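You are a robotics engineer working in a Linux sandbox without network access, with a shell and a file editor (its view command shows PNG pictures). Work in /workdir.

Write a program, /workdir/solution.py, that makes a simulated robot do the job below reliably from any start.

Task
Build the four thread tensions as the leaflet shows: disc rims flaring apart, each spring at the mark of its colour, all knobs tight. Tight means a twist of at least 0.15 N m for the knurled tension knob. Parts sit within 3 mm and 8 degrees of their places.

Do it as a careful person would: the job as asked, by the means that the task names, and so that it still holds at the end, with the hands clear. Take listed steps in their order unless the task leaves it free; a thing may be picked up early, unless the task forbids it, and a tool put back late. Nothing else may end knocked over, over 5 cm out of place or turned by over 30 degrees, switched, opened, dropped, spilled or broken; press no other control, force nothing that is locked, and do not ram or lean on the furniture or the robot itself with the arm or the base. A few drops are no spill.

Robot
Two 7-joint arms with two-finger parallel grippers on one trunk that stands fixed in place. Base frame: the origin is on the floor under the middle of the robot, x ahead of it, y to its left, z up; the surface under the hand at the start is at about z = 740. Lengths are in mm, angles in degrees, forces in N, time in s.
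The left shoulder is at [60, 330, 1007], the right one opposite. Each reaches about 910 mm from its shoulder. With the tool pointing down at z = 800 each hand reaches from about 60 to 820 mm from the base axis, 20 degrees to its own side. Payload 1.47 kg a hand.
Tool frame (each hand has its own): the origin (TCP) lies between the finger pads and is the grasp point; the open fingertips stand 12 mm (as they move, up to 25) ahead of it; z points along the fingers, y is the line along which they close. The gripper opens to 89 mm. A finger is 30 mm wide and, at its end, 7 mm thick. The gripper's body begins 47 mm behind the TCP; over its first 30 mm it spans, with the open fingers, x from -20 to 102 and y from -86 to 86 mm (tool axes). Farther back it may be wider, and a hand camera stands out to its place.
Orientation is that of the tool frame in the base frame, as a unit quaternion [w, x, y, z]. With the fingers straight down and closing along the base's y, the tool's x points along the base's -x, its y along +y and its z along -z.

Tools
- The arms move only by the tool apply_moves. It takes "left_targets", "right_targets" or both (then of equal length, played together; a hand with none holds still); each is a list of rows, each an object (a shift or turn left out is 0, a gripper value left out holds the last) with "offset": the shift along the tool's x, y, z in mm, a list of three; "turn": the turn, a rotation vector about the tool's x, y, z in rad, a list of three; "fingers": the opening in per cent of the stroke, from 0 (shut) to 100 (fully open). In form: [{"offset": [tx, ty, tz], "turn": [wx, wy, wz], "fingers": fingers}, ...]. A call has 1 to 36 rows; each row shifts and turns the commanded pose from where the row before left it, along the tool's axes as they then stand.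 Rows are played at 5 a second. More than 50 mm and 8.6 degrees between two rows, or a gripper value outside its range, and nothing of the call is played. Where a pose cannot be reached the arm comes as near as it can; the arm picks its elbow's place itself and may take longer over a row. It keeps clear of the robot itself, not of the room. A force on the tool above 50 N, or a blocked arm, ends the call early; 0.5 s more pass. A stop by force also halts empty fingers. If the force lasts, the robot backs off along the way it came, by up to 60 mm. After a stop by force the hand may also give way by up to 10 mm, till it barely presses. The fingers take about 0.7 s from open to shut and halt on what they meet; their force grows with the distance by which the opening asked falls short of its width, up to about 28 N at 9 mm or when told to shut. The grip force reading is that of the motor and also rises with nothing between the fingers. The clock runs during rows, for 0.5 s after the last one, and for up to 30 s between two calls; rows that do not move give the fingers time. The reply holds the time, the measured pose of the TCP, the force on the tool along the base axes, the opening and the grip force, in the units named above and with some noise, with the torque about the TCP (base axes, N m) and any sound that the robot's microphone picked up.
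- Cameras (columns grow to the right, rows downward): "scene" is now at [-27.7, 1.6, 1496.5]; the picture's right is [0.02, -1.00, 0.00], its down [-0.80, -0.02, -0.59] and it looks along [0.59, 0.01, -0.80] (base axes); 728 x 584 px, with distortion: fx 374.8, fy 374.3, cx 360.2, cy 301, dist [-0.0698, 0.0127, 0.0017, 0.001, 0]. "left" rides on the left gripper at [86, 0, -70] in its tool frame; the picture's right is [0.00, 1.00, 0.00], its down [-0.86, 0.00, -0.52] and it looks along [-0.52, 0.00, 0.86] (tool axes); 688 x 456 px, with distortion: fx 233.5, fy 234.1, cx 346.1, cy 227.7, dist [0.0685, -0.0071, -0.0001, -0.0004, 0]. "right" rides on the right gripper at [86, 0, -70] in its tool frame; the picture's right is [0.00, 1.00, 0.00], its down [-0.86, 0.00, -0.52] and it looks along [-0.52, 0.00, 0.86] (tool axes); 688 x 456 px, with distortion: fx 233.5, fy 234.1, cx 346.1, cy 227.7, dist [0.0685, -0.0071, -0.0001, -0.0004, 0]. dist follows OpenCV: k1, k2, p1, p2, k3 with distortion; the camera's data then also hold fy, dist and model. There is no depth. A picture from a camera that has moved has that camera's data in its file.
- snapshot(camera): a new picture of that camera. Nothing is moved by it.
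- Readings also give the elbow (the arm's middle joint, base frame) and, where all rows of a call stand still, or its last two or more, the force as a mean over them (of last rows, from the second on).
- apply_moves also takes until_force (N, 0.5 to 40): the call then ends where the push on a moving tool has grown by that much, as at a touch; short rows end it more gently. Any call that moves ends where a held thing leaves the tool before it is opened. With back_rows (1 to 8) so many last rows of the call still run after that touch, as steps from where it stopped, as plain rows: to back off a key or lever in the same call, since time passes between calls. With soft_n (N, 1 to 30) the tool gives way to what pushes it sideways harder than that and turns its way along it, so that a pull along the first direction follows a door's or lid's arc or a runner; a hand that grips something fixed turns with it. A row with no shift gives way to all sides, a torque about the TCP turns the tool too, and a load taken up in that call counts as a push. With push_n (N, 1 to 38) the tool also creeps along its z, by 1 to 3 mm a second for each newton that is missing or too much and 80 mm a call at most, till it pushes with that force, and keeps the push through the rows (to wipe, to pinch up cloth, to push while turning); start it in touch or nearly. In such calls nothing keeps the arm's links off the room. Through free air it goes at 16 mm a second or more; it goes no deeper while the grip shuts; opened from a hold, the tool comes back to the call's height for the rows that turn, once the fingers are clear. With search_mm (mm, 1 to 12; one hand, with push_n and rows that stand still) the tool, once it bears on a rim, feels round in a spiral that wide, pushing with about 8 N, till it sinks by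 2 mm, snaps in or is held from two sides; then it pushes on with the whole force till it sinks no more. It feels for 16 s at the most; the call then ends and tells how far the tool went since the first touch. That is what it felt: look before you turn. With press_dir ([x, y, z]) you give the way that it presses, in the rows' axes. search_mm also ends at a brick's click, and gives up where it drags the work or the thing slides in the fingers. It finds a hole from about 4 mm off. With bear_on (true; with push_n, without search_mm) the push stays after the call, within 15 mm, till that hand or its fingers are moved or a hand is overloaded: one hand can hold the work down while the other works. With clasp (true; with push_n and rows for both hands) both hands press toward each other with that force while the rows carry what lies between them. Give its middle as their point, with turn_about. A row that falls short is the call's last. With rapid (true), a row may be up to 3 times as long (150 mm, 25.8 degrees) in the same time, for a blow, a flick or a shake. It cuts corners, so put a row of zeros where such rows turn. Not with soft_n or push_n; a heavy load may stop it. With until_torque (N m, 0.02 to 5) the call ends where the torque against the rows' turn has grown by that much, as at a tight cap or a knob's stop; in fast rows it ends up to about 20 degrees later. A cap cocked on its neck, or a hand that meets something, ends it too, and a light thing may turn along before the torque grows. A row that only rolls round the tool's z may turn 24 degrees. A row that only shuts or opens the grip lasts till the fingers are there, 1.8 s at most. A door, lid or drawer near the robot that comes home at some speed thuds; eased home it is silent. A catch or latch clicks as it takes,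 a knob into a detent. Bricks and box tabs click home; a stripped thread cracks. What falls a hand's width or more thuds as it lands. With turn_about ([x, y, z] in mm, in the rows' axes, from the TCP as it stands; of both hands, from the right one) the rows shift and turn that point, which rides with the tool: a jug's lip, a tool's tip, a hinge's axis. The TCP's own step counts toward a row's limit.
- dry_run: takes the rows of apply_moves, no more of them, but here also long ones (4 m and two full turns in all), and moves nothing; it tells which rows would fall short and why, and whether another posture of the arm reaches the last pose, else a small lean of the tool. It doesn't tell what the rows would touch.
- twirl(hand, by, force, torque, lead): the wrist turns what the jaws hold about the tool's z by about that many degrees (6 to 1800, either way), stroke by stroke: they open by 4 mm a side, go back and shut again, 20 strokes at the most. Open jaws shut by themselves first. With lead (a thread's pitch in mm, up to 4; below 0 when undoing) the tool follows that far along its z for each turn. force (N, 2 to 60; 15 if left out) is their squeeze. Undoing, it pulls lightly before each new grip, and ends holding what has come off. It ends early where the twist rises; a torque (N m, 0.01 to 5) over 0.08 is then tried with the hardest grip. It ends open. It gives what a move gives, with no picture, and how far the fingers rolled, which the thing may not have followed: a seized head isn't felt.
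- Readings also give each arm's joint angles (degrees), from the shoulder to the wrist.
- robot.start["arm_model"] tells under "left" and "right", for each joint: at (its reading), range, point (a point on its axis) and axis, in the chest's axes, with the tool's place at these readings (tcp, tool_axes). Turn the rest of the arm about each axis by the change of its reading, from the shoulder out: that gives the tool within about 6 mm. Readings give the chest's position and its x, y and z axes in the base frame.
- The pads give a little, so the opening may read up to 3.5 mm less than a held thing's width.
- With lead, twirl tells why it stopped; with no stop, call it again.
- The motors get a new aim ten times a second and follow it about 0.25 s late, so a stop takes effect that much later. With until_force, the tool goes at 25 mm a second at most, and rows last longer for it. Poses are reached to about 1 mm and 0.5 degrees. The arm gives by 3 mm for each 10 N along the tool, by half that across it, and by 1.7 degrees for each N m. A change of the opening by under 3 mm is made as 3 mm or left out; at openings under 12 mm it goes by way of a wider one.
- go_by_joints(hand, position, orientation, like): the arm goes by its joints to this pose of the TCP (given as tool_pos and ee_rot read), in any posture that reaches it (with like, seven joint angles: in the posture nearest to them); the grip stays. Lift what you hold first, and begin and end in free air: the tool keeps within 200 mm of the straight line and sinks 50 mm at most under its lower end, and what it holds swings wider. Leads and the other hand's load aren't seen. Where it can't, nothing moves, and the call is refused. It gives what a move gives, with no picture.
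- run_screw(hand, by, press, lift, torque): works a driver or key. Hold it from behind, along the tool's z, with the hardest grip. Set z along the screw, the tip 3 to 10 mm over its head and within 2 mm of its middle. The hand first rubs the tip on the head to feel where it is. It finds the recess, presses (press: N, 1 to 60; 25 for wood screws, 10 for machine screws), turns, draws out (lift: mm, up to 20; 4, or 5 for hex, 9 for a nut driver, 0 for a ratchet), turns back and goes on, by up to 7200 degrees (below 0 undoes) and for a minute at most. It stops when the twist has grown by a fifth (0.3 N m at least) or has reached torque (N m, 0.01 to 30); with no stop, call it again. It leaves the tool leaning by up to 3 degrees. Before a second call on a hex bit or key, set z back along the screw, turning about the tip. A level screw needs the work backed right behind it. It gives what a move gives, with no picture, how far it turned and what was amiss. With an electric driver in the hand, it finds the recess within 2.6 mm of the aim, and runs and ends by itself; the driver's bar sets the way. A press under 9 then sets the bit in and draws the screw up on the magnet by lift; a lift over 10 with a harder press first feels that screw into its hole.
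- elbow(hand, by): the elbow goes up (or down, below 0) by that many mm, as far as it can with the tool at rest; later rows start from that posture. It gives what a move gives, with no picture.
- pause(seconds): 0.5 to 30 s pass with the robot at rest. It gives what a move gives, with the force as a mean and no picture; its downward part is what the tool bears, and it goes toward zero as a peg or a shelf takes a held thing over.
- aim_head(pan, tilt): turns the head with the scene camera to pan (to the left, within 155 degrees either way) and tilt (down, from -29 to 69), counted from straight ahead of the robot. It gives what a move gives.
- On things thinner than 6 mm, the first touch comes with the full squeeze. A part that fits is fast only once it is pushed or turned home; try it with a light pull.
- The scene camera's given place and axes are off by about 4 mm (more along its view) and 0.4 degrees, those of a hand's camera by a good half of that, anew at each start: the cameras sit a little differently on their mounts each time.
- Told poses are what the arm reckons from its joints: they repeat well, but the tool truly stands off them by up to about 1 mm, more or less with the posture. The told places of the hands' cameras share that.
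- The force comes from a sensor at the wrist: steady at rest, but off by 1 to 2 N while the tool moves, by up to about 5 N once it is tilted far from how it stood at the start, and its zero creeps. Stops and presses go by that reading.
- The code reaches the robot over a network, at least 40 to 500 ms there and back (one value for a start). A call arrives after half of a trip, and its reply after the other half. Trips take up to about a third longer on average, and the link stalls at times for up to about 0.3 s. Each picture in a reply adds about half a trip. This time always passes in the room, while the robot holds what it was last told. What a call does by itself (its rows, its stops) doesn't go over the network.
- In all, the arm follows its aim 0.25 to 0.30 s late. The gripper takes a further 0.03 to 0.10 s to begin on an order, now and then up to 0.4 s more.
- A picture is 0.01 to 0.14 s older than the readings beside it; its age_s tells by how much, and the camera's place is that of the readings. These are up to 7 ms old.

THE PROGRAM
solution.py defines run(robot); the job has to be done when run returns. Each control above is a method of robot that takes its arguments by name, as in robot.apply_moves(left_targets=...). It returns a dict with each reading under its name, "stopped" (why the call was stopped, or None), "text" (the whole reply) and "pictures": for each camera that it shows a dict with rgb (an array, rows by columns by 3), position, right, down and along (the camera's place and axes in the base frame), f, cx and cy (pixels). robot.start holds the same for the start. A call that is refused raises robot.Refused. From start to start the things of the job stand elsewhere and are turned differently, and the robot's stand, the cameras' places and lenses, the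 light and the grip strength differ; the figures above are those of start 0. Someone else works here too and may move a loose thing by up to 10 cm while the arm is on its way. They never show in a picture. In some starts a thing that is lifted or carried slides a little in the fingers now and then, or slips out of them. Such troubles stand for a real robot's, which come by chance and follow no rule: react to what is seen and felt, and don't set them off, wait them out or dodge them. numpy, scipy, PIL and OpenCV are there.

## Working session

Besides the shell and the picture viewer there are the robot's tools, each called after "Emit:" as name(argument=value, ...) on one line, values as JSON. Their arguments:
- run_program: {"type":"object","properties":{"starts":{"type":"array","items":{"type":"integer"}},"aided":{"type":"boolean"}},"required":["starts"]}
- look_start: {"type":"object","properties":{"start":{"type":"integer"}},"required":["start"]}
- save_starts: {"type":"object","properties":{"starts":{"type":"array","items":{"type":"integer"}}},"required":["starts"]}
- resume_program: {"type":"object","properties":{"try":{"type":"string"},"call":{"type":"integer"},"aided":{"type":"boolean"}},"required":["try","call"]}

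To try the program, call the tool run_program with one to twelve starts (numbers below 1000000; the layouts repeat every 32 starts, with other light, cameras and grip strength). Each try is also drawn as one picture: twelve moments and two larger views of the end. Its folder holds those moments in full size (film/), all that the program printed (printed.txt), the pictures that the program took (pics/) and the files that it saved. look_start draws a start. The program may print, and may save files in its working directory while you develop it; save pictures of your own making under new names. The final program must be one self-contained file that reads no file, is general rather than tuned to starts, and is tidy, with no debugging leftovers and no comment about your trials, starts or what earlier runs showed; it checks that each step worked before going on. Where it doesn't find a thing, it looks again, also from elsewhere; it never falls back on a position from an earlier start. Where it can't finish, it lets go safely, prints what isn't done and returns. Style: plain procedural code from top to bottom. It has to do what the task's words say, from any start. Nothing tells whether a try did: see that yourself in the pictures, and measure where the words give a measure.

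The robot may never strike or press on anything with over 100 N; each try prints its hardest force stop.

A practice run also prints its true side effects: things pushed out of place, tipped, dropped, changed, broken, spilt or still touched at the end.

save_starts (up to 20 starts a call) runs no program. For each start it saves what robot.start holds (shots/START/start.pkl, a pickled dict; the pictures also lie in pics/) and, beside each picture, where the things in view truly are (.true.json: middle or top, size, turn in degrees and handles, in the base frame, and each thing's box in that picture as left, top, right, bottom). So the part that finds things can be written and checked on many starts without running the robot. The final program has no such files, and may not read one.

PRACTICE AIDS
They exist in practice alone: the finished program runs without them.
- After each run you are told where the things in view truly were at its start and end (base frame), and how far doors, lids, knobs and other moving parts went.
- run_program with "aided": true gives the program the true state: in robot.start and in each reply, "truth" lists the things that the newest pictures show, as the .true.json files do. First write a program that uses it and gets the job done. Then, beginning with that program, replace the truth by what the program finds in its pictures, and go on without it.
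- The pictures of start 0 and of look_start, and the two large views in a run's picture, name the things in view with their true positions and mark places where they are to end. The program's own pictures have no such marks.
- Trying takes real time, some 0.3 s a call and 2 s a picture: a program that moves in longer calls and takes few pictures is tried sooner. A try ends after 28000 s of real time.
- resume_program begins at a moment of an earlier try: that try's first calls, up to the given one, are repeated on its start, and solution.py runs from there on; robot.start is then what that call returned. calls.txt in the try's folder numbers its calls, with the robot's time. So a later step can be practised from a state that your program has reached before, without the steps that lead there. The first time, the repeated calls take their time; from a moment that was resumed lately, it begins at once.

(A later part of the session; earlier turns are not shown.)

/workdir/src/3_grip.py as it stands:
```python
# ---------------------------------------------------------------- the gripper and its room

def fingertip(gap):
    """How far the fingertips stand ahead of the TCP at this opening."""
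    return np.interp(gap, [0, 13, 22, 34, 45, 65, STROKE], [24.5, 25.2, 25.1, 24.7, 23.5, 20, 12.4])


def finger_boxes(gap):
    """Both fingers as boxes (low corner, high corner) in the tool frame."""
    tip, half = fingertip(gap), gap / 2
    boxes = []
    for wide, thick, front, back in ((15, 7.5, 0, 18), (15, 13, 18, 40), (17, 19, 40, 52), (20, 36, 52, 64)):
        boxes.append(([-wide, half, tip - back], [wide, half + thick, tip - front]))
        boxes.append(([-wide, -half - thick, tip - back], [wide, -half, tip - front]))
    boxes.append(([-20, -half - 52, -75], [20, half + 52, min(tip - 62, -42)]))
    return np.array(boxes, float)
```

```bash
cd /workdir; cat src/2_pics.py; cat t_survey.py
```

```text
# ---------------------------------------------------------------- pictures

def remounted(pic, mount):
    """The picture with its camera shifted and turned in the camera's own axes."""
    return dict(pic, eye=pic['told_eye'] + mount[:3] @ pic['told_axes'],
                axes=turned(mount[3:]) @ pic['told_axes'])


def project(pic, points):
    """The pixels (column, row) at which these points show."""
    seen = (points - pic['eye']) @ pic['axes'].T
    depth = np.maximum(seen[..., 2], 1.0)
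    x, y = np.clip(seen[..., 0] / depth, -2, 2), np.clip(seen[..., 1] / depth, -2, 2)
    k1, k2, p1, p2, k3 = pic['dist']
    r2 = x * x + y * y
    gain = 1 + r2 * (k1 + r2 * (k2 + r2 * k3))
    return np.stack([pic['cx'] + pic['f'] * (x * gain + 2 * p1 * x * y + p2 * (r2 + 2 * x * x)),
                     pic['cy'] + pic['fy'] * (y * gain + 2 * p2 * x * y + p1 * (r2 + 2 * y * y))], -1)


def sample(image, pixels):
    """The image's values at these pixels, zero outside it."""
    if image.ndim == 3:
        return np.stack([sample(image[..., k], pixels) for k in range(image.shape[2])], -1)
    return ndimage.map_coordinates(image, [pixels[..., 1], pixels[..., 0]], order=1)


def pixel_size(pic, point):
    return np.linalg.norm(point - pic['eye']) / pic['f']


def grid(region, z, step):
    """Points on a level grid over the region (x from, x to, y from, y to)."""
    x, y = np.meshgrid(np.arange(region[0], region[1], step),
                       np.arange(region[2], region[3], step), indexing='ij')
    return np.stack([x, y, np.full_like(x, z)], -1)


def around(place, reach):
    return place[0] - reach, place[0] + reach + 0.01, place[1] - reach, place[1] + reach + 0.01


def prepared(raw, mount, fingers=None):
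    """A picture ready for measuring: colours scaled by the bench's grey, the fingers masked out.

    fingers is the TCP's place, the tool's axes and the opening, for a hand's camera.
    """
    u, _, v = np.linalg.svd(np.array([raw['right'], raw['down'], raw['along']], float))
    pic = {key: raw[key] for key in ('f', 'fy', 'cx', 'cy', 'dist')}
    pic = remounted(dict(pic, told_eye=np.array(raw['position'], float), told_axes=u @ v), mount)
    rgb = np.asarray(raw['rgb'], np.float32)
    free = np.ones(rgb.shape[:2], np.uint8)
    if fingers:
        pic['tcp'], axes, gap = fingers
        for low, high in finger_boxes(gap):
            corners = np.array(list(itertools.product(*zip(low - 1.5, high + 1.5))))
            hull = cv2.convexHull(project(pic, pic['tcp'] + corners @ axes.T).astype(np.int32))
            cv2.fillConvexPoly(free, hull, 0)
    pic['free'] = free.astype(np.float32)
    pixels = project(pic, grid((300, 780, -250, 380), TABLE, 8))
    bench = sample(rgb, pixels)[sample(pic['free'], pixels) > 0.99]
    bench = bench[(np.ptp(bench, axis=1) < 0.25 * bench.max(1)) & (bench.max(1) > 50)]
    if len(bench) > 20:
        bench = bench[bench.sum(1) <= np.percentile(bench.sum(1), 75)]
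    pic['rgb'] = rgb / (np.median(bench, 0) if len(bench) else np.float32(140))
    pic['hue'], pic['sat'], pic['value'] = cv2.split(cv2.cvtColor(pic['rgb'], cv2.COLOR_RGB2HSV))
    pic['likeness'] = {}
    return pic


def ramp(values, zero, one):
    return np.clip((values - zero) / (one - zero), 0, 1)


def likeness(pic, kind):
    """For each pixel, from 0 to 1, how much it looks like that kind of surface."""
    if kind not in pic['likeness']:
        sat, value = pic['sat'], pic['value']
        if kind == 'bush':
            like = ramp(value, 0.7, 0.4) * ramp(sat * value, 0.2, 0.12)
        elif kind == 'knob':
            like = ramp(value, 0.45, 1.2) * ramp(sat, 0.45, 0.3)
        elif kind == 'steel':
            like = ramp(sat, 0.4, 0.25) * ramp(value, 0.3, 0.5)
        else:
            hue, width = {'brass': (47, 17), 'yellow': (47, 17), 'wood': (24, 13)}.get(kind) or (HUES[kind], 24)
            off = np.abs((pic['hue'] - hue + 180) % 360 - 180)
            width = 15 if kind == 'red' else width
            like = ramp(off, width, width - 5) * ramp(sat, 0.2, 0.5) * ramp(sat * value, 0.04, 0.1)
        pic['likeness'][kind] = like * pic['free']
    return pic['likeness'][kind]


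def pixel_normals(pic, points, normals, tangents):
    """Unit vectors in the picture that stand square on an edge and point outward."""
    pixels = project(pic, points)
    along = unit(project(pic, points + 0.1 * tangents) - pixels)
    across = along[..., ::-1] * [1, -1]
    outward = np.sum(across * (project(pic, points + 0.1 * normals) - pixels), -1, keepdims=True)
    return across * np.where(outward < 0, -1, 1)


# ---------------------------------------------------------------- the panel

def on_panel(panel, points):
    """Points given from the middle of the row of marks (behind, left, up), in the base frame."""
    return panel[:3] + np.asarray(points, float) @ turned([0, 0, panel[3]]).T


def mark_place(index):
    return np.array([0.0, (1.5 - index) * STUD_PITCH, 0.0])


def stud_top(panel, index):
    return on_panel(panel, mark_place(index) + [STUD_BEHIND_MARK, 0, STUD_TOP - PANEL_TOP])


def find_marks(pic, region):
    """The row of four colour marks: the panel (x, y, z, turn) and its colours from the left."""
    step = 1.5
    points = grid(region, PANEL_TOP, step)
    pixels = project(pic, points)
    patches = []
    for colour in HUES:
        mask = (sample(likeness(pic, colour), pixels) > 0.5).astype(np.uint8)
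        count, labels, stats, _ = cv2.connectedComponentsWithStats(mask)
        patches.append([(points[labels == k].mean(0), colour) for k in range(1, count)
                        if 150 < stats[k, cv2.CC_STAT_AREA] * step ** 2 < 750])
    best, found = 6.0, None
    for row in itertools.product(*patches):
        row = sorted(row, key=lambda patch: -patch[0][1])
        places = np.array([place for place, _ in row])
        panel = np.append(places.mean(0), heading(places[0] - places[3]) - 90)
        misfit = apart(places, on_panel(panel, [mark_place(k) for k in range(4)])).max()
        if misfit < best:
            best, found = misfit, (panel, [colour for _, colour in row])
    return found


def mark_edges(pic, panel, colours):
    """Where the marks' edges show: points on the panel, their pixels and the edges' normals."""
    points, normals, names = [], [], []
    for index, colour in enumerate(colours):
        for axis, sign in itertools.product((0, 1), (-1, 1)):
            half, other = MARK_SIZE[axis] / 2, MARK_SIZE[1 - axis] / 2
            for along in np.arange(3 - other, other - 2.9, 1.5):
                points.append(mark_place(index) + sign * half * np.eye(3)[axis] + along * np.eye(3)[1 - axis])
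                normals.append(sign * np.eye(3)[axis])
                names.append(colour)
    points, normals, names = np.array(points), np.array(normals), np.array(names)
    steps = np.linspace(-3, 3, 41)
    pixels = project(pic, on_panel(panel, points[:, None] + normals[:, None] * steps[:, None]))
    profile = sample(pic['rgb'], pixels)
    inside, outside = profile[:, :4].mean(1), profile[:, -4:].mean(1)
    swing = inside - outside
    share = np.einsum('nsc,nc->ns', profile - outside[:, None], swing) / (np.sum(swing ** 2, 1)[:, None] + 1e-6)
    offset = 6 * np.trapezoid(share, axis=1) / 40 - 3
    stray = np.linalg.norm(profile - outside[:, None] - share[..., None] * swing[:, None], axis=2).max(1)
    good = (sample(pic['free'], pixels).min(1) > 0.99) & (np.abs(offset) < 2.2) & (stray < 0.3)
    good &= (outside.min(1) > 0.8) & (np.ptp(outside, axis=1) < 0.33 * outside.max(1))
    good &= (share.min(1) > -0.3) & (share.max(1) < 1.3) & (np.linalg.norm(swing, axis=1) > 0.4)
    for colour in colours:
        good &= (names != colour) | (sample(likeness(pic, colour), pixels[:, 2]) > 0.4)
    points, normals, offset = points[good], normals[good], offset[good]
    outward = normals @ turned([0, 0, panel[3]]).T
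    seen = on_panel(panel, points + normals * offset[:, None])
    return points, project(pic, seen), pixel_normals(pic, seen, outward, np.cross(UP, outward))


def edge_misses(pic, panel, edges):
    points, pixels, normals = edges
    return np.sum((project(pic, on_panel(panel, points)) - pixels) * normals, -1)


def fit_mount(pics, panel, colours):
    """The error in a hand camera's mount and the panel's place, from views of the marks."""
    spread = np.array([4, 4, 4, 0.5, 0.5, 0.5, 30, 30, 0.3, 5])
    start = np.r_[np.zeros(6), panel]
    marks = [mark_place(k) for k in range(4)]
    rows = [(pic, find_marks(pic, around(panel, 170))) for pic in pics]
    rows = [(pic, project(pic, on_panel(row[0], marks))) for pic, row in rows if row and row[1] == colours]
    if len(rows) < 3:
        return None

    def rough(x):
        misses = [project(remounted(pic, x[:6]), on_panel(x[6:], marks)) - pixels for pic, pixels in rows]
        return np.r_[np.ravel(misses), (x - start) / spread]

    def fine(x):
        misses = [edge_misses(remounted(pic, x[:6]), x[6:], found) for pic, found in zip(pics, edges)]
        return np.r_[np.concatenate(misses), (x - start) / spread]

    x = least_squares(rough, start, loss='soft_l1').x
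    for _ in range(3):
        edges = [mark_edges(remounted(pic, x[:6]), x[6:], colours) for pic in pics]
        x = least_squares(fine, x, loss='soft_l1', f_scale=0.5).x
    misses = fine(x)[:-len(x)]
    return (x[:6], x[6:]) if len(misses) > 250 and np.median(np.abs(misses)) < 0.5 else None


def refit_panel(pic, panel, colours):
    """The panel as this picture shows it, which takes out the arm's own error in this posture."""
    spread = np.array([2.0, 2.0, 1.5, 0.4])
    x = panel
    for _ in range(3):
        edges = mark_edges(pic, x, colours)
        if len(edges[0]) < 30:
            return None
        x = least_squares(lambda x: np.r_[edge_misses(pic, x, edges), (x - panel) / spread],
                          x, loss='soft_l1', f_scale=0.5).x
    return x


# ---------------------------------------------------------------- loose parts

def outline(kind, place, eye, axis=UP):
    """A part's outline as seen from the eye: points from its place, normals and tangents."""
    toward = eye - place
    toward = toward - axis * (toward @ axis)
    first = unit(toward + 1e-6)
    second = np.cross(axis, first)
    angles = np.radians(np.arange(-177.5, 180, 5))
    width, height = SIZE[layer_of(kind)]
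    radius = width / 2
    if kind in ('steel', 'brass', 'knob'):
        radius, rim = {'steel': (radius, 0.7), 'brass': (radius, 3.7), 'knob': (10.5, height)}[kind]
        heights = np.full(len(angles), rim)
        upright = np.zeros(len(angles), bool)
    else:
        low, high = (0.0, height) if kind == 'bush' else (0.8, height - 0.8)
        flank = np.arccos(min(1.0, radius / max(np.linalg.norm(toward), 1e-6)))
        heights = np.where(np.abs(angles) < flank, low, high)
        count = int(8 * flank * np.linalg.norm(toward) / np.linalg.norm(eye - place))
        between = np.linspace(low, high, count + 2)[1:-1]
        upright = np.arange(len(angles) + 2 * count) >= len(angles)
        angles = np.r_[angles, np.full(count, flank), np.full(count, -flank)]
        heights = np.r_[heights, between, between]
    normals = np.cos(angles)[:, None] * first + np.sin(angles)[:, None] * second
    tangents = np.where(upright[:, None], axis, np.cross(axis, normals))
    return radius * normals + heights[:, None] * axis, normals, tangents


def contrast(pic, kind, places, axis=UP):
    """For each place, how much more the inside of the part's outline looks like it than the outside."""
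    middle = places.reshape(-1, 3).mean(0)
    points, normals, _ = outline(kind, middle, pic['eye'], axis)
    points, normals = points[::2], normals[::2]
    size = pixel_size(pic, middle)
    inward, outward = max(1.2, 1.1 * size), max(1.5, 1.3 * size)
    if kind == 'knob':
        inward, outward = max(1.5, size), 1.8
    like = likeness(pic, kind)
    inside = sample(like, project(pic, places[..., None, :] + points - inward * normals))
    outside = sample(like, project(pic, places[..., None, :] + points + outward * normals))
    return (inside - outside).mean(-1)


def best_place(pic, kind, near, reach):
    """The best place for such a part within reach of a guess, and its contrast there."""
    for reach, step in ((reach, 1.5), (1.5, 0.5)):
        places = grid(around(near, reach), near[2], step).reshape(-1, 3)
        scores = contrast(pic, kind, places)
        near = places[np.argmax(scores)]
    return near, scores.max()


def sightings(pic, kind, region):
    """Places in the region where a part of this kind seems to stand, each with its contrast."""
    width, height = SIZE[layer_of(kind)]
    foot = RACK_SEAT if kind in ('steel', 'brass') else TABLE
    step = 2.0
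    points = grid(region, foot + (height if kind == 'knob' else height / 2), step)
    pixels = project(pic, points)
    like = sample(likeness(pic, kind), pixels)
    if kind == 'knob':
        dark = ndimage.gaussian_filter(sample(likeness(pic, 'bush'), pixels), 10 / step)
        like = ramp(like, 0.6, 1) * ramp(dark, 0.05, 0.15)
    if kind == 'steel':
        like = like * ramp(ndimage.gaussian_filter(sample(likeness(pic, 'wood'), pixels), 16 / step), 0.1, 0.25)
    blob = ndimage.gaussian_filter(like, 0.25 * width / step) - ndimage.gaussian_filter(like, 0.8 * width / step)
    peaks = (blob == ndimage.maximum_filter(blob, int(width / step))) & (blob > 0.15)
    found = []
    for point in points[peaks]:
        place, score = best_place(pic, kind, np.r_[point[:2], foot], 7.5)
        if score > 0.33:
            found.append((place, score))
    found.sort(key=lambda sighting: -sighting[1])
    return [(place, score) for k, (place, score) in enumerate(found)
            if all(apart(place, other) > width for other, _ in found[:k])]


import pickle,json,glob,time,sys
exec(open('src/1_head.py').read()+open('src/2_pics.py').read()+open('src/3_grip.py').read())
for i in range(32):
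    d=pickle.load(open(f'shots/{i}/start.pkl','rb'));t0=time.time()
    pic=prepared(d['pictures']['scene'],np.zeros(6))
    m=find_marks(pic,BENCH)
    th=json.load(open(f'shots/{i}/pics/000_scene.true.json'))['things']
    s=f'{i} {m[0].round(1)} {"".join(c[0] for c in m[1])} ' if m else f'{i} NOMARKS '
    for kind in ['bush','steel','brass','knob']+list(HUES):
        T=[np.array(t['centre']) for t in th if layer_of(kind) in t['name']]
        F=sightings(pic,kind,BENCH)
        ok=[sc for p,sc in F if any(apart(p,c)<16 for c in T)];bad=[(p,sc) for p,sc in F if not any(apart(p,c)<16 for c in T)]
        s+=f'|{kind[:3]} {len(ok)}'+(f' {min(ok):.2f}' if ok else '')+(f' x{len(bad)} '+','.join('%d'%(100*sc) for p,sc in bad[:5]) if bad else '')
    print(s,round(time.time()-t0,1))
```

```bash
cd /workdir; cat lib1.py; cat geo.py; cat cal0.py; cat mont.py crop.py
```

```text
import numpy as np, pickle, cv2
from scipy.spatial.transform import Rotation as Rot
S={}
def pose(hand):
    r=S['r']; q=r[hand+'_ee_rot']
    return np.array(r[hand+'_tool_pos'],float), Rot.from_quat([q[1],q[2],q[3],q[0]]).as_matrix()
def out(yaw=0,tilt=0):
    return Rot.from_euler('z',yaw,degrees=True).as_matrix()@Rot.from_euler('y',-tilt,degrees=True).as_matrix()@np.diag([1.,-1,-1])
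def quat(R):
    q=Rot.from_matrix(R).as_quat();return [q[3],q[0],q[1],q[2]]
def rows_to(p,R,p1,R1,step=40,ang=8):
    rv=Rot.from_matrix(R.T@R1).as_rotvec()
    n=int(max(1,np.ceil(np.linalg.norm(p1-p)/step),np.ceil(np.degrees(np.linalg.norm(rv))/ang)))
    rows=[]
    for i in range(n):
        Ri=R@Rot.from_rotvec(rv*i/n).as_matrix()
        rows.append({'offset':(Ri.T@(p1-p)/n).tolist(),'turn':(rv/n).tolist()})
    return rows
def play(hand,rows,**kw):
    for i in range(0,len(rows),36):
        S['r']=S['robot'].apply_moves(**{hand+'_targets':rows[i:i+36]},**kw)
        if S['r']['stopped']: print('STOP',S['r']['stopped']);break
    return S['r']
def rep(tag,hand,p1,R1):
    q,Q=pose(hand);r=S['r']
    print(tag,hand,np.round(p1,1),'err',(q-p1).round(2),np.degrees(Rot.from_matrix(Q@R1.T).as_rotvec()).round(2),'t',r['t'],'F',r[hand+'_ft_force'],'gap',r[hand+'_finger_gap'],r[hand+'_joint angles'])
def move(hand,p1,R1=None,step=40,fingers=None,still=0,**kw):
    p,R=S.get(hand) or pose(hand)
    if R1 is None:R1=R
    p1=np.array(p1,float)
    rows=rows_to(p,R,p1,R1,step)+[{'offset':[0,0,0]} for i in range(still)]
    if fingers is not None: rows[0]['fingers']=fingers
    r=play(hand,rows,**kw)
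    S[hand]=None if r['stopped'] else (p1,R1)
    rep('move',hand,p1,R1)
    return r
def snap(cam,name):
    r=S['robot'].snapshot(camera=cam)
    p=r['pictures'][cam]
    pickle.dump({'pic':p,'r':{k:v for k,v in r.items() if k!='pictures'},'last':{k:v for k,v in S['r'].items() if k!='pictures'}},open(name+'.pkl','wb'))
    cv2.imwrite(name+'.png',p['rgb'][:,:,::-1])
    return r
import numpy as np,pickle,cv2
def load(f): return pickle.load(open(f,'rb'))['pic']
def KD(p): return np.array([[p['f'],0,p['cx']],[0,p['fy'],p['cy']],[0,0,1.]]),np.array(p['dist'],float)
def Rc(p):
    M=np.array([p['right'],p['down'],p['along']],float);u,s,v=np.linalg.svd(M);return u@v
def proj(p,X):
    X=np.asarray(X,float);c=(X-np.array(p['position']))@Rc(p).T
    x=c[...,0]/c[...,2];y=c[...,1]/c[...,2];k1,k2,p1,p2,k3=p['dist'];r=x*x+y*y
    g=1+k1*r+k2*r*r+k3*r**3
    return np.stack([p['cx']+p['f']*(x*g+2*p1*x*y+p2*(r+2*x*x)),p['cy']+p['fy']*(y*g+p1*(r+2*y*y)+2*p2*x*y)],-1)
def ray(p,uv):
    K,D=KD(p);n=cv2.undistortPointsIter(np.array(uv,float).reshape(-1,1,2),K,D,None,None,(3,50,1e-9)).reshape(-1,2)
    d=np.c_[n,np.ones(len(n))]@Rc(p);return d/np.linalg.norm(d,axis=1,keepdims=True)
def onz(p,uv,z):
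    d=ray(p,uv);o=np.array(p['position']);return o+d*((z-o[2])/d[:,2])[:,None]
def tri(obs):
    A=np.zeros((3,3));b=np.zeros(3)
    for p,uv in obs:
        d=ray(p,uv)[0];M=np.eye(3)-np.outer(d,d);A+=M;b+=M@p['position']
    X=np.linalg.solve(A,b);return X,[np.round(proj(p,X)-uv,1) for p,uv in obs]
def ortho(p,z,x0,x1,y0,y1,res):
    xs=np.arange(x1,x0,-res);ys=np.arange(y1,y0,-res)
    X,Y=np.meshgrid(xs,ys,indexing='ij');uv=proj(p,np.stack([X,Y,np.full_like(X,z)],-1)).astype(np.float32)
    return cv2.remap(p['rgb'],uv[...,0],uv[...,1],cv2.INTER_CUBIC)
def plane(p,o,u,v,nu,nv,res):
    a,b=np.meshgrid((np.arange(nu)-nu/2)*res,(np.arange(nv)-nv/2)*res)
    uv=proj(p,np.array(o)+a[...,None]*np.array(u)+b[...,None]*np.array(v)).astype(np.float32)
    return cv2.remap(p['rgb'],uv[...,0],uv[...,1],cv2.INTER_CUBIC)
def grid(im,res,step=10):
    im=im.copy();h,w=im.shape[:2]
    for k in range(-50,51):
        x=int(round(w/2+k*step/res));y=int(round(h/2+k*step/res))
        c=(255,0,0) if k==0 else (0,255,255)
        if 0<=x<w: im[::4,x]=c
        if 0<=y<h: im[y,::4]=c
    return im
def save(f,im): cv2.imwrite(f,np.ascontiguousarray(im[...,::-1]))
from geo import *
from scipy.optimize import least_squares
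from scipy.spatial.transform import Rotation as Rot
from scipy.ndimage import map_coordinates, gaussian_filter1d
def samp(img,uv): return np.stack([map_coordinates(img[...,c],[uv[...,1],uv[...,0]],order=1,cval=np.nan) for c in range(3)],-1)
def mark(p,c,yaw,W=32,H=12):
    img=p['rgb'].astype(float)
    a=np.array([np.cos(yaw),np.sin(yaw),0]);b=np.array([-np.sin(yaw),np.cos(yaw),0])
    c=np.array(c,float);size=[H,W]
    for it,r in enumerate((5,3,3)):
        for k,(u,v,hu,hv) in enumerate(((a,b,H/2,W/2),(b,a,W/2,H/2))):
            inner=np.nanmedian(samp(img,proj(p,c+np.random.RandomState(0).uniform(-2,2,(50,3))*[1,1,0])),0)
            if np.isnan(inner).any() or np.ptp(inner)<50: return None
            e=[]
            for s in (1,-1):
                t=np.arange(-r,r+.01,.1);w=np.linspace(-hv+2.5,hv-2.5,15)
                P=c+s*u*(hu+t)[None,:,None]+v*w[:,None,None]
                S=samp(img,proj(p,P))
                if np.isnan(S).any(): return None
                d=np.linalg.norm(S-inner,axis=-1)
                g=gaussian_filter1d(d,4,axis=1,order=1,mode='nearest')
                ok=(S[:,-1].min(-1)>110)&((d[:,0]<50)|(it==0))&(g.max(1)>0)
                if ok.sum()<5: return None
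                gg=np.maximum(g-g.max(1,keepdims=True)*.4,0);o=(gg*t).sum(1)/(gg.sum(1)+1e-9)
                e.append(np.median(o[ok]))
            c=c+u*(e[0]-e[1])/2;size[k]=2*hu+e[0]+e[1]
    return c,size
def fix(p,m):
    q=dict(p);R=Rc(p);q['position']=np.array(p['position'])+m[:3]@R
    R=Rot.from_rotvec(np.radians(m[3:6])).as_matrix()@R;q['right'],q['down'],q['along']=R;return q
if __name__=='__main__':
  out={}
  for h in 'rl':
    pics=[load(f'runs/005_start0/{h}{k}.pkl') for k in range(11)]
    m=np.zeros(6);pan=np.array([511,43.5,0,758.,62.]);m[:3]=[0,-1,4]
    def marks(pan): return np.array([[pan[0]-np.sin(pan[2])*s*pan[4],pan[1]+np.cos(pan[2])*s*pan[4],pan[3]] for s in (1.5,.5,-.5,-1.5)])
    for it in range(3):
        obs=[]
        for i,p in enumerate(pics):
            q=fix(p,m)
            for k,c in enumerate(marks(pan)):
                r=mark(q,c,pan[2])
                if r: obs.append((i,k,proj(q,r[0]),r[1]))
        def res(x):
            Q=[fix(p,x[:6]) for p in pics];x=x.copy();x[9]=758;x[10]=62;M=marks(x[6:])
            return np.concatenate([proj(Q[i],M[k])-uv for i,k,uv,_ in obs])
        s=least_squares(res,np.r_[m,pan],loss='soft_l1',f_scale=.5);m=s.x[:6];pan=s.x[6:]
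        print(h,len(obs),m.round(2),pan.round(3),np.std(s.fun).round(2),np.median([o[3] for o in obs],0))
    for i in range(11): print(i,[(o[1],tuple(f.round(1).tolist())) for o,f in zip(obs,s.fun.reshape(-1,2)) if o[0]==i])
    out[h]=(m,pan)
  pickle.dump(out,open('cal0.pkl','wb'))
import sys,cv2,numpy as np
# mont.py out cols scale rot files...
out,cols,sc,rot=sys.argv[1],int(sys.argv[2]),float(sys.argv[3]),int(sys.argv[4])
ims=[cv2.imread(f) for f in sys.argv[5:]]
if rot: ims=[i[::-1,::-1] for i in ims]
ims=[cv2.resize(i,None,fx=sc,fy=sc,interpolation=cv2.INTER_CUBIC if sc>=1 else cv2.INTER_AREA) for i in ims]
h=max(i.shape[0] for i in ims);w=max(i.shape[1] for i in ims)
rows=(len(ims)+cols-1)//cols
W=np.zeros((rows*h,cols*w,3),np.uint8)
for k,i in enumerate(ims): W[k//cols*h:k//cols*h+i.shape[0],k%cols*w:k%cols*w+i.shape[1]]=i
cv2.imwrite(out,W)
import sys,cv2,numpy as np
# crop.py out cols x0 y0 x1 y1 scale files
out=sys.argv[1];cols,x0,y0,x1,y1=map(int,sys.argv[2:7]);sc=float(sys.argv[7])
ims=[]
for f in sys.argv[8:]:
    i=cv2.resize(cv2.imread(f)[y0:y1,x0:x1],None,fx=sc,fy=sc,interpolation=cv2.INTER_CUBIC)
    cv2.putText(i,f.split('/')[-1][:-4],(3,14),0,.5,(0,255,255),1);ims.append(i)
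while len(ims)%cols: ims.append(ims[0]*0)
cv2.imwrite(out,np.vstack([np.hstack(ims[k:k+cols]) for k in range(0,len(ims),cols)]))
```

View /workdir/start0/pics/000_scene.png

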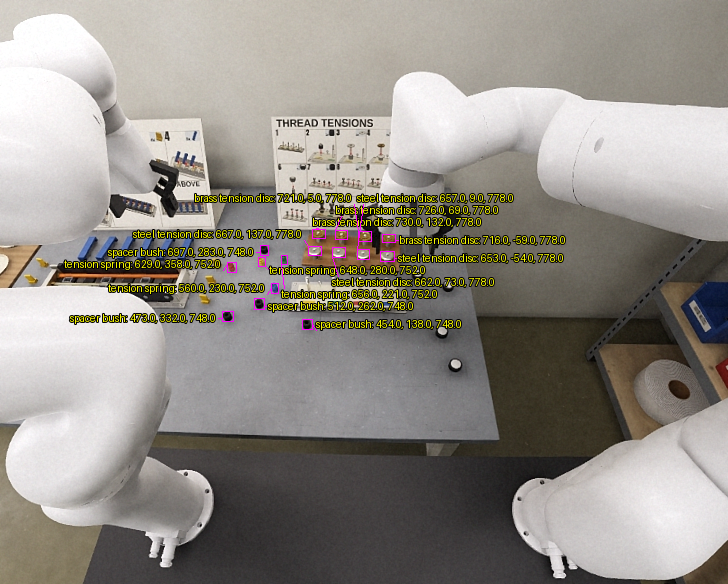

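```bash
cd /workdir; ls runs/006_start0 runs/005_start0 runs/004_start0 runs/003_start7| head -150; cat solution.py; cat shots/0/pics/000_scene.true.json | head -60
```

```text
runs/003_start7:
pics

runs/004_start0:
a1.pkl
a1.png
a10.pkl
a10.png
a2.pkl
a2.png
a3.pkl
a3.png
a4.pkl
a4.png
a5.pkl
a5.png
a6.pkl
a6.png
a7.pkl
a7.png
a8.pkl
a8.png
a9.pkl
a9.png
b1.pkl
b1.png
b2.pkl
b2.png
b3.pkl
b3.png
c1.pkl
c1.png
calls.txt
film
film.png
pics
printed.txt
solution.py

runs/005_start0:
calls.txt
f0.pkl
f0.png
f100.pkl
f100.png
f15.pkl
f15.png
f25.pkl
f25.png
f38.pkl
f38.png
f50.pkl
f50.png
film
film.png
l0.pkl
l0.png
l1.pkl
l1.png
l10.pkl
l10.png
l2.pkl
l2.png
l3.pkl
l3.png
l4.pkl
l4.png
l5.pkl
l5.png
l6.pkl
l6.png
l7.pkl
l7.png
l8.pkl
l8.png
l9.pkl
l9.png
pics
printed.txt
r0.pkl
r0.png
r1.pkl
r1.png
r10.pkl
r10.png
r2.pkl
r2.png
r3.pkl
r3.png
r4.pkl
r4.png
r5.pkl
r5.png
r6.pkl
r6.png
r7.pkl
r7.png
r8.pkl
r8.png
r9.pkl
r9.png
s0.pkl
s0.png
solution.py

runs/006_start0:
brass0.pkl
brass0.png
brass1.pkl
brass1.png
brass2.pkl
brass2.png
brass3.pkl
brass3.png
brass4.pkl
brass4.png
brass5.pkl
brass5.png
bush0.pkl
bush0.png
bush1.pkl
bush1.png
bush2.pkl
bush2.png
bush3.pkl
bush3.png
bush4.pkl
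bush4.png
bush5.pkl
bush5.png
calls.txt
end.pkl
end.png
film
film.png
knob0.pkl
knob0.png
knob2.pkl
knob2.png
knob3.pkl
knob3.png
knob4.pkl
knob4.png
knob50.pkl
knob50.png
knob51.pkl
knob51.png
knob52.pkl
knob52.png
pics
import numpy as np, pickle, cv2
from scipy.spatial.transform import Rotation as Rot
S={}
def pose(hand):
    r=S['r']; q=r[hand+'_ee_rot']
    return np.array(r[hand+'_tool_pos'],float), Rot.from_quat([q[1],q[2],q[3],q[0]]).as_matrix()
def out(yaw=0,tilt=0):
    return Rot.from_euler('z',yaw,degrees=True).as_matrix()@Rot.from_euler('y',-tilt,degrees=True).as_matrix()@np.diag([1.,-1,-1])
def quat(R):
    q=Rot.from_matrix(R).as_quat();return [q[3],q[0],q[1],q[2]]
def rows_to(p,R,p1,R1,step=40,ang=8):
    rv=Rot.from_matrix(R.T@R1).as_rotvec()
    n=int(max(1,np.ceil(np.linalg.norm(p1-p)/step),np.ceil(np.degrees(np.linalg.norm(rv))/ang)))
    rows=[]
    for i in range(n):
        Ri=R@Rot.from_rotvec(rv*i/n).as_matrix()
        rows.append({'offset':(Ri.T@(p1-p)/n).tolist(),'turn':(rv/n).tolist()})
    return rows
def play(hand,rows,**kw):
    for i in range(0,len(rows),36):
        S['r']=S['robot'].apply_moves(**{hand+'_targets':rows[i:i+36]},**kw)
        if S['r']['stopped']: print('STOP',S['r']['stopped']);break
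    return S['r']
def rep(tag,hand,p1,R1):
    q,Q=pose(hand);r=S['r']
    print(tag,hand,np.round(p1,1),'err',(q-p1).round(2),np.degrees(Rot.from_matrix(Q@R1.T).as_rotvec()).round(2),'t',r['t'],'F',r[hand+'_ft_force'],'gap',r[hand+'_finger_gap'],r[hand+'_joint angles'])
def move(hand,p1,R1=None,step=40,fingers=None,still=0,**kw):
    p,R=S.get(hand) or pose(hand)
    if R1 is None:R1=R
    p1=np.array(p1,float)
    rows=rows_to(p,R,p1,R1,step)+[{'offset':[0,0,0]} for i in range(still)]
    if fingers is not None: rows[0]['fingers']=fingers
    r=play(hand,rows,**kw)
    S[hand]=None if r['stopped'] else (p1,R1)
    rep('move',hand,p1,R1)
    return r
def snap(cam,name):
    r=S['robot'].snapshot(camera=cam)
    p=r['pictures'][cam]
    pickle.dump({'pic':p,'r':{k:v for k,v in r.items() if k!='pictures'},'last':{k:v for k,v in S['r'].items() if k!='pictures'}},open(name+'.pkl','wb'))
    cv2.imwrite(name+'.png',p['rgb'][:,:,::-1])
    return r
def run(robot):
    global rep
    S['robot']=robot; S['r']=robot.start
    for hand,s in (('right',-1),('left',1)):
        P=np.array([400,s*450,1000.]);R=out(0)
        S['r']=robot.go_by_joints(hand=hand,position=P.tolist(),orientation=quat(R),like=[0,0,0,90,0,90,0])
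        S[hand]=(P,R)
    log=[]
    def rep(tag,hand,p1,R1):
        q,Q=pose(hand);r=S['r'];log.append((seg,np.array(p1),q,r[hand+'_joint angles'],r['t'],r[hand+'_ft_force'],r['stopped']))
    h='left';R=out(0,20);P=np.array([540,0,900.])
    seg='go';move(h,P,R)
    seg='one'
    for i in range(10):
        move(h,P+[0,0,4],R);move(h,P,R)
    seg='onestill'
    for i in range(10):
        move(h,P+[0,0,4],R,still=3);move(h,P,R,still=3)
    seg='lat'
    for i in range(10):
        move(h,P+[0,0,4],R);move(h,P+[.2*i,0,0],R)
    seg='big'
    for i in range(10):
        move(h,P+[0,0,30],R,step=10);move(h,P,R,step=10)
    seg='soft'
    for i in range(10):
        move(h,P+[0,0,4],R);move(h,P,R,until_force=2,step=2)
        if S[h] is None: S[h]=(pose(h)[0],R)
    pickle.dump(log,open('log.pkl','wb'))
{"time_s": 0.0, "things": [{"name": "spacer bush", "centre": [697.0, 283.0, 748.0], "size": [20.0, 20.0, 16.0], "yaw": 50.0, "tilt": 0, "foot_top_z": [740.0, 756.0], "box": [260, 245, 268, 255]}, {"name": "steel tension disc", "centre": [667.0, 137.0, 778.0], "size": [34.0, 34.0, 4.0], "yaw": -94.0, "tilt": 0, "foot_top_z": [776.0, 780.0], "box": [308, 246, 321, 255]}, {"name": "brass tension disc", "centre": [730.0, 132.0, 778.0], "size": [34.0, 34.0, 4.0], "yaw": -94.0, "tilt": 0, "foot_top_z": [776.0, 780.0], "box": [312, 229, 325, 238]}, {"name": "tension spring", "centre": [648.0, 280.0, 752.0], "size": [15.0, 15.0, 24.0], "yaw": -108.0, "tilt": 0, "foot_top_z": [740.0, 764.0], "box": [258, 257, 265, 266]}, {"name": "spacer bush", "centre": [512.0, 262.0, 748.0], "size": [20.0, 20.0, 16.0], "yaw": -172.0, "tilt": 0, "foot_top_z": [740.0, 756.0], "box": [254, 298, 264, 309]}, {"name": "steel tension disc", "centre": [662.0, 73.0, 778.0], "size": [34.0, 34.0, 4.0], "yaw":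 -94.0, "tilt": 0, "foot_top_z": [776.0, 780.0], "box": [332, 247, 345, 257]}, {"name": "brass tension disc", "centre": [726.0, 69.0, 778.0], "size": [34.0, 34.0, 4.0], "yaw": -94.0, "tilt": 0, "foot_top_z": [776.0, 780.0], "box": [335, 230, 347, 239]}, {"name": "tension spring", "centre": [656.0, 221.0, 752.0], "size": [15.0, 15.0, 24.0], "yaw": 151.0, "tilt": 0, "foot_top_z": [740.0, 764.0], "box": [281, 255, 287, 264]}, {"name": "spacer bush", "centre": [473.0, 332.0, 748.0], "size": [20.0, 20.0, 16.0], "yaw": -17.0, "tilt": 0, "foot_top_z": [740.0, 756.0], "box": [222, 311, 233, 321]}, {"name": "steel tension disc", "centre": [657.0, 9.0, 778.0], "size": [34.0, 34.0, 4.0], "yaw": -94.0, "tilt": 0, "foot_top_z": [776.0, 780.0], "box": [357, 249, 369, 259]}, {"name": "brass tension disc", "centre": [721.0, 5.0, 778.0], "size": [34.0, 34.0, 4.0], "yaw": -94.0, "tilt": 0, "foot_top_z": [776.0, 780.0], "box": [358, 231, 371, 241]}, {"name": "tension spring", "centre": [629.0, 358.0, 752.0], "size": [15.0, 15.0, 24.0], "yaw": 121.0, "tilt": 0, "foot_top_z": [740.0, 764.0], "box": [227, 262, 236, 272]}, {"name": "spacer bush", "centre": [454.0, 138.0, 748.0], "size": [20.0, 20.0, 16.0], "yaw": -104.0, "tilt": 0, "foot_top_z": [740.0, 756.0], "box": [302, 319, 312, 329]}, {"name": "steel tension disc", "centre": [653.0, -54.0, 778.0], "size": [34.0, 34.0, 4.0], "yaw": -94.0, "tilt": 0, "foot_top_z": [776.0, 780.0], "box": [380, 251, 394, 261]}, {"name": "brass tension disc", "centre": [716.0, -59.0, 778.0], "size": [34.0, 34.0, 4.0], "yaw": -94.0, "tilt": 0, "foot_top_z": [776.0, 780.0], "box": [382, 234, 395, 242]}, {"name": "tension spring", "centre": [560.0, 230.0, 752.0], "size": [15.0, 15.0, 24.0], "yaw": 90.0, "tilt": 0, "foot_top_z": [740.0, 764.0], "box": [271, 283,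 278, 293]}]}
```

```bash
cd /workdir; cat runs/006_start0/solution.py | sed -n '38,200p'; ls runs/006_start0 | tr '\n' ' '; python3 mont.py v/m1.png 3 0.75 0 runs/006_start0/bush{0,1,2,3,4,5}.png runs/006_start0/steel{0,1,2,3,4,5}.png
```

```text
    r=S['robot'].snapshot(camera=cam)
    p=r['pictures'][cam]
    pickle.dump({'pic':p,'r':{k:v for k,v in r.items() if k!='pictures'},'last':{k:v for k,v in S['r'].items() if k!='pictures'}},open(name+'.pkl','wb'))
    cv2.imwrite(name+'.png',p['rgb'][:,:,::-1])
    return r
def truth(r,name):
    for t in r.get('truth',[]) if isinstance(r.get('truth'),list) else r.get('truth',{}).get('things',[]):
        if name in t['name'] and abs(t['centre'][0]-541)<12 : print('   T',t['name'],t['centre'],t['tilt'],t['foot_top_z'])
def go(h,p,R,**kw):
    move(h,p,R,**kw)
def fine(h,p,R):
    for i in range(3):
        q,Q=pose(h);e=np.array(p)-q
        if np.linalg.norm(e)<.35:break
        move(h,S[h][0]+e,R)
def run(robot):
    S['robot']=robot; S['r']=robot.start
    for hand,s in (('right',-1),('left',1)):
        P=np.array([400,s*450,1000.]);R=out(0)
        S['r']=robot.go_by_joints(hand=hand,position=P.tolist(),orientation=quat(R),like=[0,0,0,90,0,90,0])
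        S[hand]=(P,R)
    h='left';stud=np.array([540.9,135.8,0])
    seat=758
    for name,xy,z0,H,D,grip,tilt in (('bush',(454,136.6),740,16,20,9.5,20),('steel',(667,135.6),776,4,34,2,20),('brass',(730,130.6),776,4,34,2,20),('spring',(648,278.6),740,24,15,14,20)):
        R=out(0,tilt);off=R@np.array([0,0,18.]) if D>30 else R@np.array([-2,0,22.])
        G=np.array([*xy,z0+grip])-off
        op=(D+12)/.888
        go(h,[G[0],G[1],880],R,fingers=op)
        go(h,G+[0,0,40],R);snap(h,name+'0')
        go(h,G,R,step=15);snap(h,name+'1')
        r=play(h,[{'fingers':(D-9)/.888}]);print(r['left_finger_gap'],r['left_gripper_force'],r['left_ft_force'],r['t'])
        go(h,G+[0,0,30],R,step=10);snap(h,name+'2')
        go(h,[G[0],G[1],880],R)
        A=stud+[0,0,818+5+grip]-off
        go(h,[A[0],A[1],880],R);go(h,A,R,step=20);fine(h,A,R);snap(h,name+'3')
        B=S[h][0]-[0,0,823-seat-(8 if name=='bush' else 3)]
        go(h,B,R,step=5,until_force=4);truth(snap(h,name+'4'),'')
        r=play(h,[{'fingers':(D+8)/.888}]);print(r['text'][-200:])
        go(h,A+[0,0,10],R,step=20);truth(snap(h,name+'5'),'')
        go(h,[A[0],A[1],880],R)
        seat+=H
    go(h,[400,450,1000],out(0))
    h='right';R=out(0);stud=np.array([541.3,137.4,0])
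    G=np.array([434.7,-177.5,740+6+25])
    go(h,[G[0],G[1],880],R,fingers=45);go(h,G+[0,0,40],R);snap(h,'knob0');go(h,G,R,step=15)
    r=play(h,[{'fingers':20}]);print(r['right_finger_gap'],r['right_gripper_force'])
    go(h,G+[0,0,30],R,step=10);snap(h,'knob2');go(h,[G[0],G[1],880],R)
    A=stud+[0,0,818+5+31]
    go(h,[A[0],A[1],880],R);go(h,A,R,step=20);fine(h,A,R);snap(h,'knob3')
    go(h,S[h][0]-[0,0,16],R,step=2,until_force=4);snap(h,'knob4')
    for i in range(4):
        r=robot.twirl(hand=h,by=1440,force=15,torque=.2,lead=1.25);S['r']=r;S[h]=None
        print('\n'.join(l for l in r['text'].split('\n') if not l.startswith(('left','chest','head'))),[k for k in r if not k.startswith(('left','right_'))]);snap(h,f'knob5{i}')
        if 'twist' in r['text']:break
    go(h,pose(h)[0]+[0,0,40],R);truth(snap(h,'end'),'')
brass0.pkl brass0.png brass1.pkl brass1.png brass2.pkl brass2.png brass3.pkl brass3.png brass4.pkl brass4.png brass5.pkl brass5.png bush0.pkl bush0.png bush1.pkl bush1.png bush2.pkl bush2.png bush3.pkl bush3.png bush4.pkl bush4.png bush5.pkl bush5.png calls.txt end.pkl end.png film film.png knob0.pkl knob0.png knob2.pkl knob2.png knob3.pkl knob3.png knob4.pkl knob4.png knob50.pkl knob50.png knob51.pkl knob51.png knob52.pkl knob52.png pics printed.txt solution.py spring0.pkl spring0.png spring1.pkl spring1.png spring2.pkl spring2.png spring3.pkl spring3.png spring4.pkl spring4.png spring5.pkl spring5.png steel0.pkl steel0.png steel1.pkl steel1.png steel2.pkl steel2.png steel3.pkl steel3.png steel4.pkl steel4.png steel5.pkl steel5.png 
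```

View /workdir/v/m1.png

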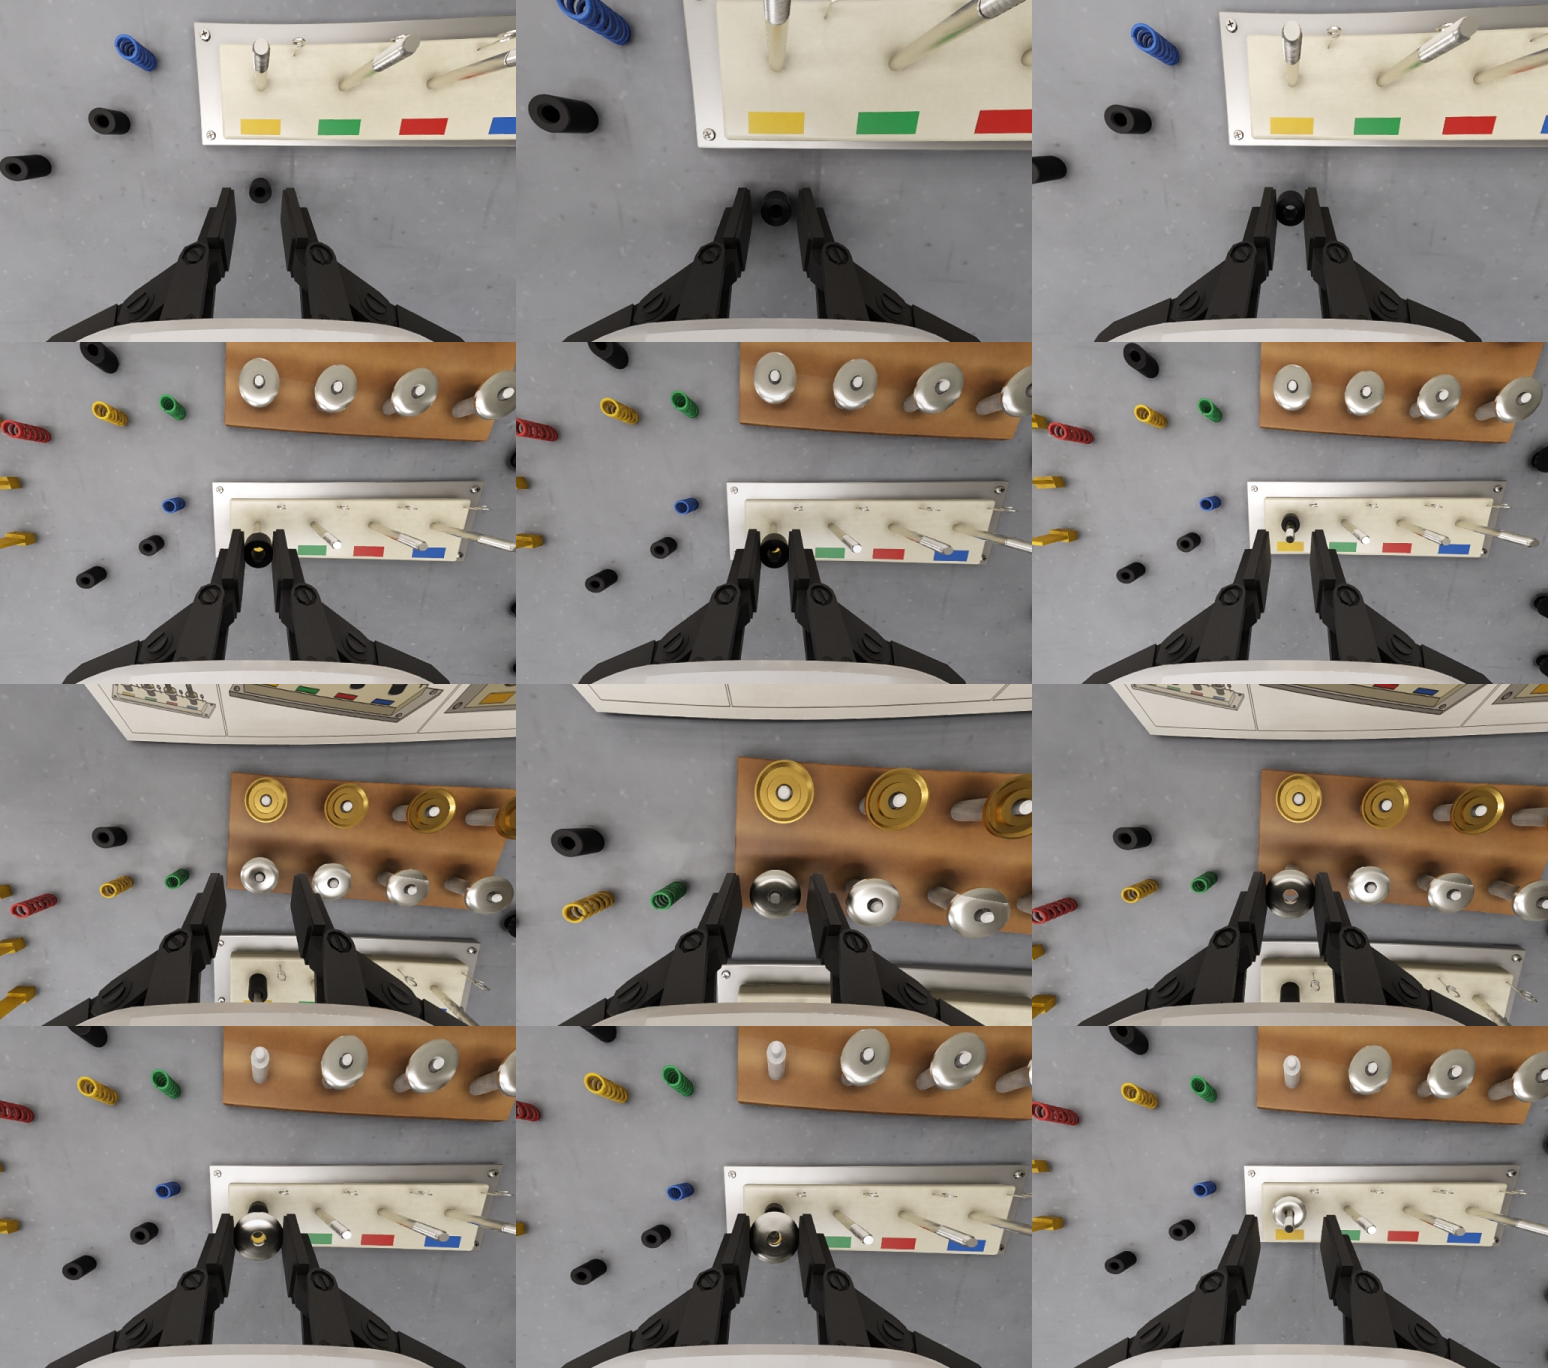

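```bash
cd /workdir; d=runs/006_start0; python3 crop.py v/m2.png 5 296 230 396 330 3.1 $d/{bush,steel,brass,spring,knob}2.png $d/{bush,steel,brass,spring,knob}3.png $d/{bush,steel,brass,spring,knob}4.png; python3 crop.py v/m3.png 5 296 200 396 300 3.1 $d/{bush,steel,brass,spring,knob}0.png $d/{bush,steel,brass,spring}5.png $d/end.png; python3 -c "
import cv2,numpy as np
cv2.imwrite('v/m2.png',np.vstack([cv2.imread('v/m2.png'),cv2.imread('v/m3.png')]))"
```

```text
(no output)
```

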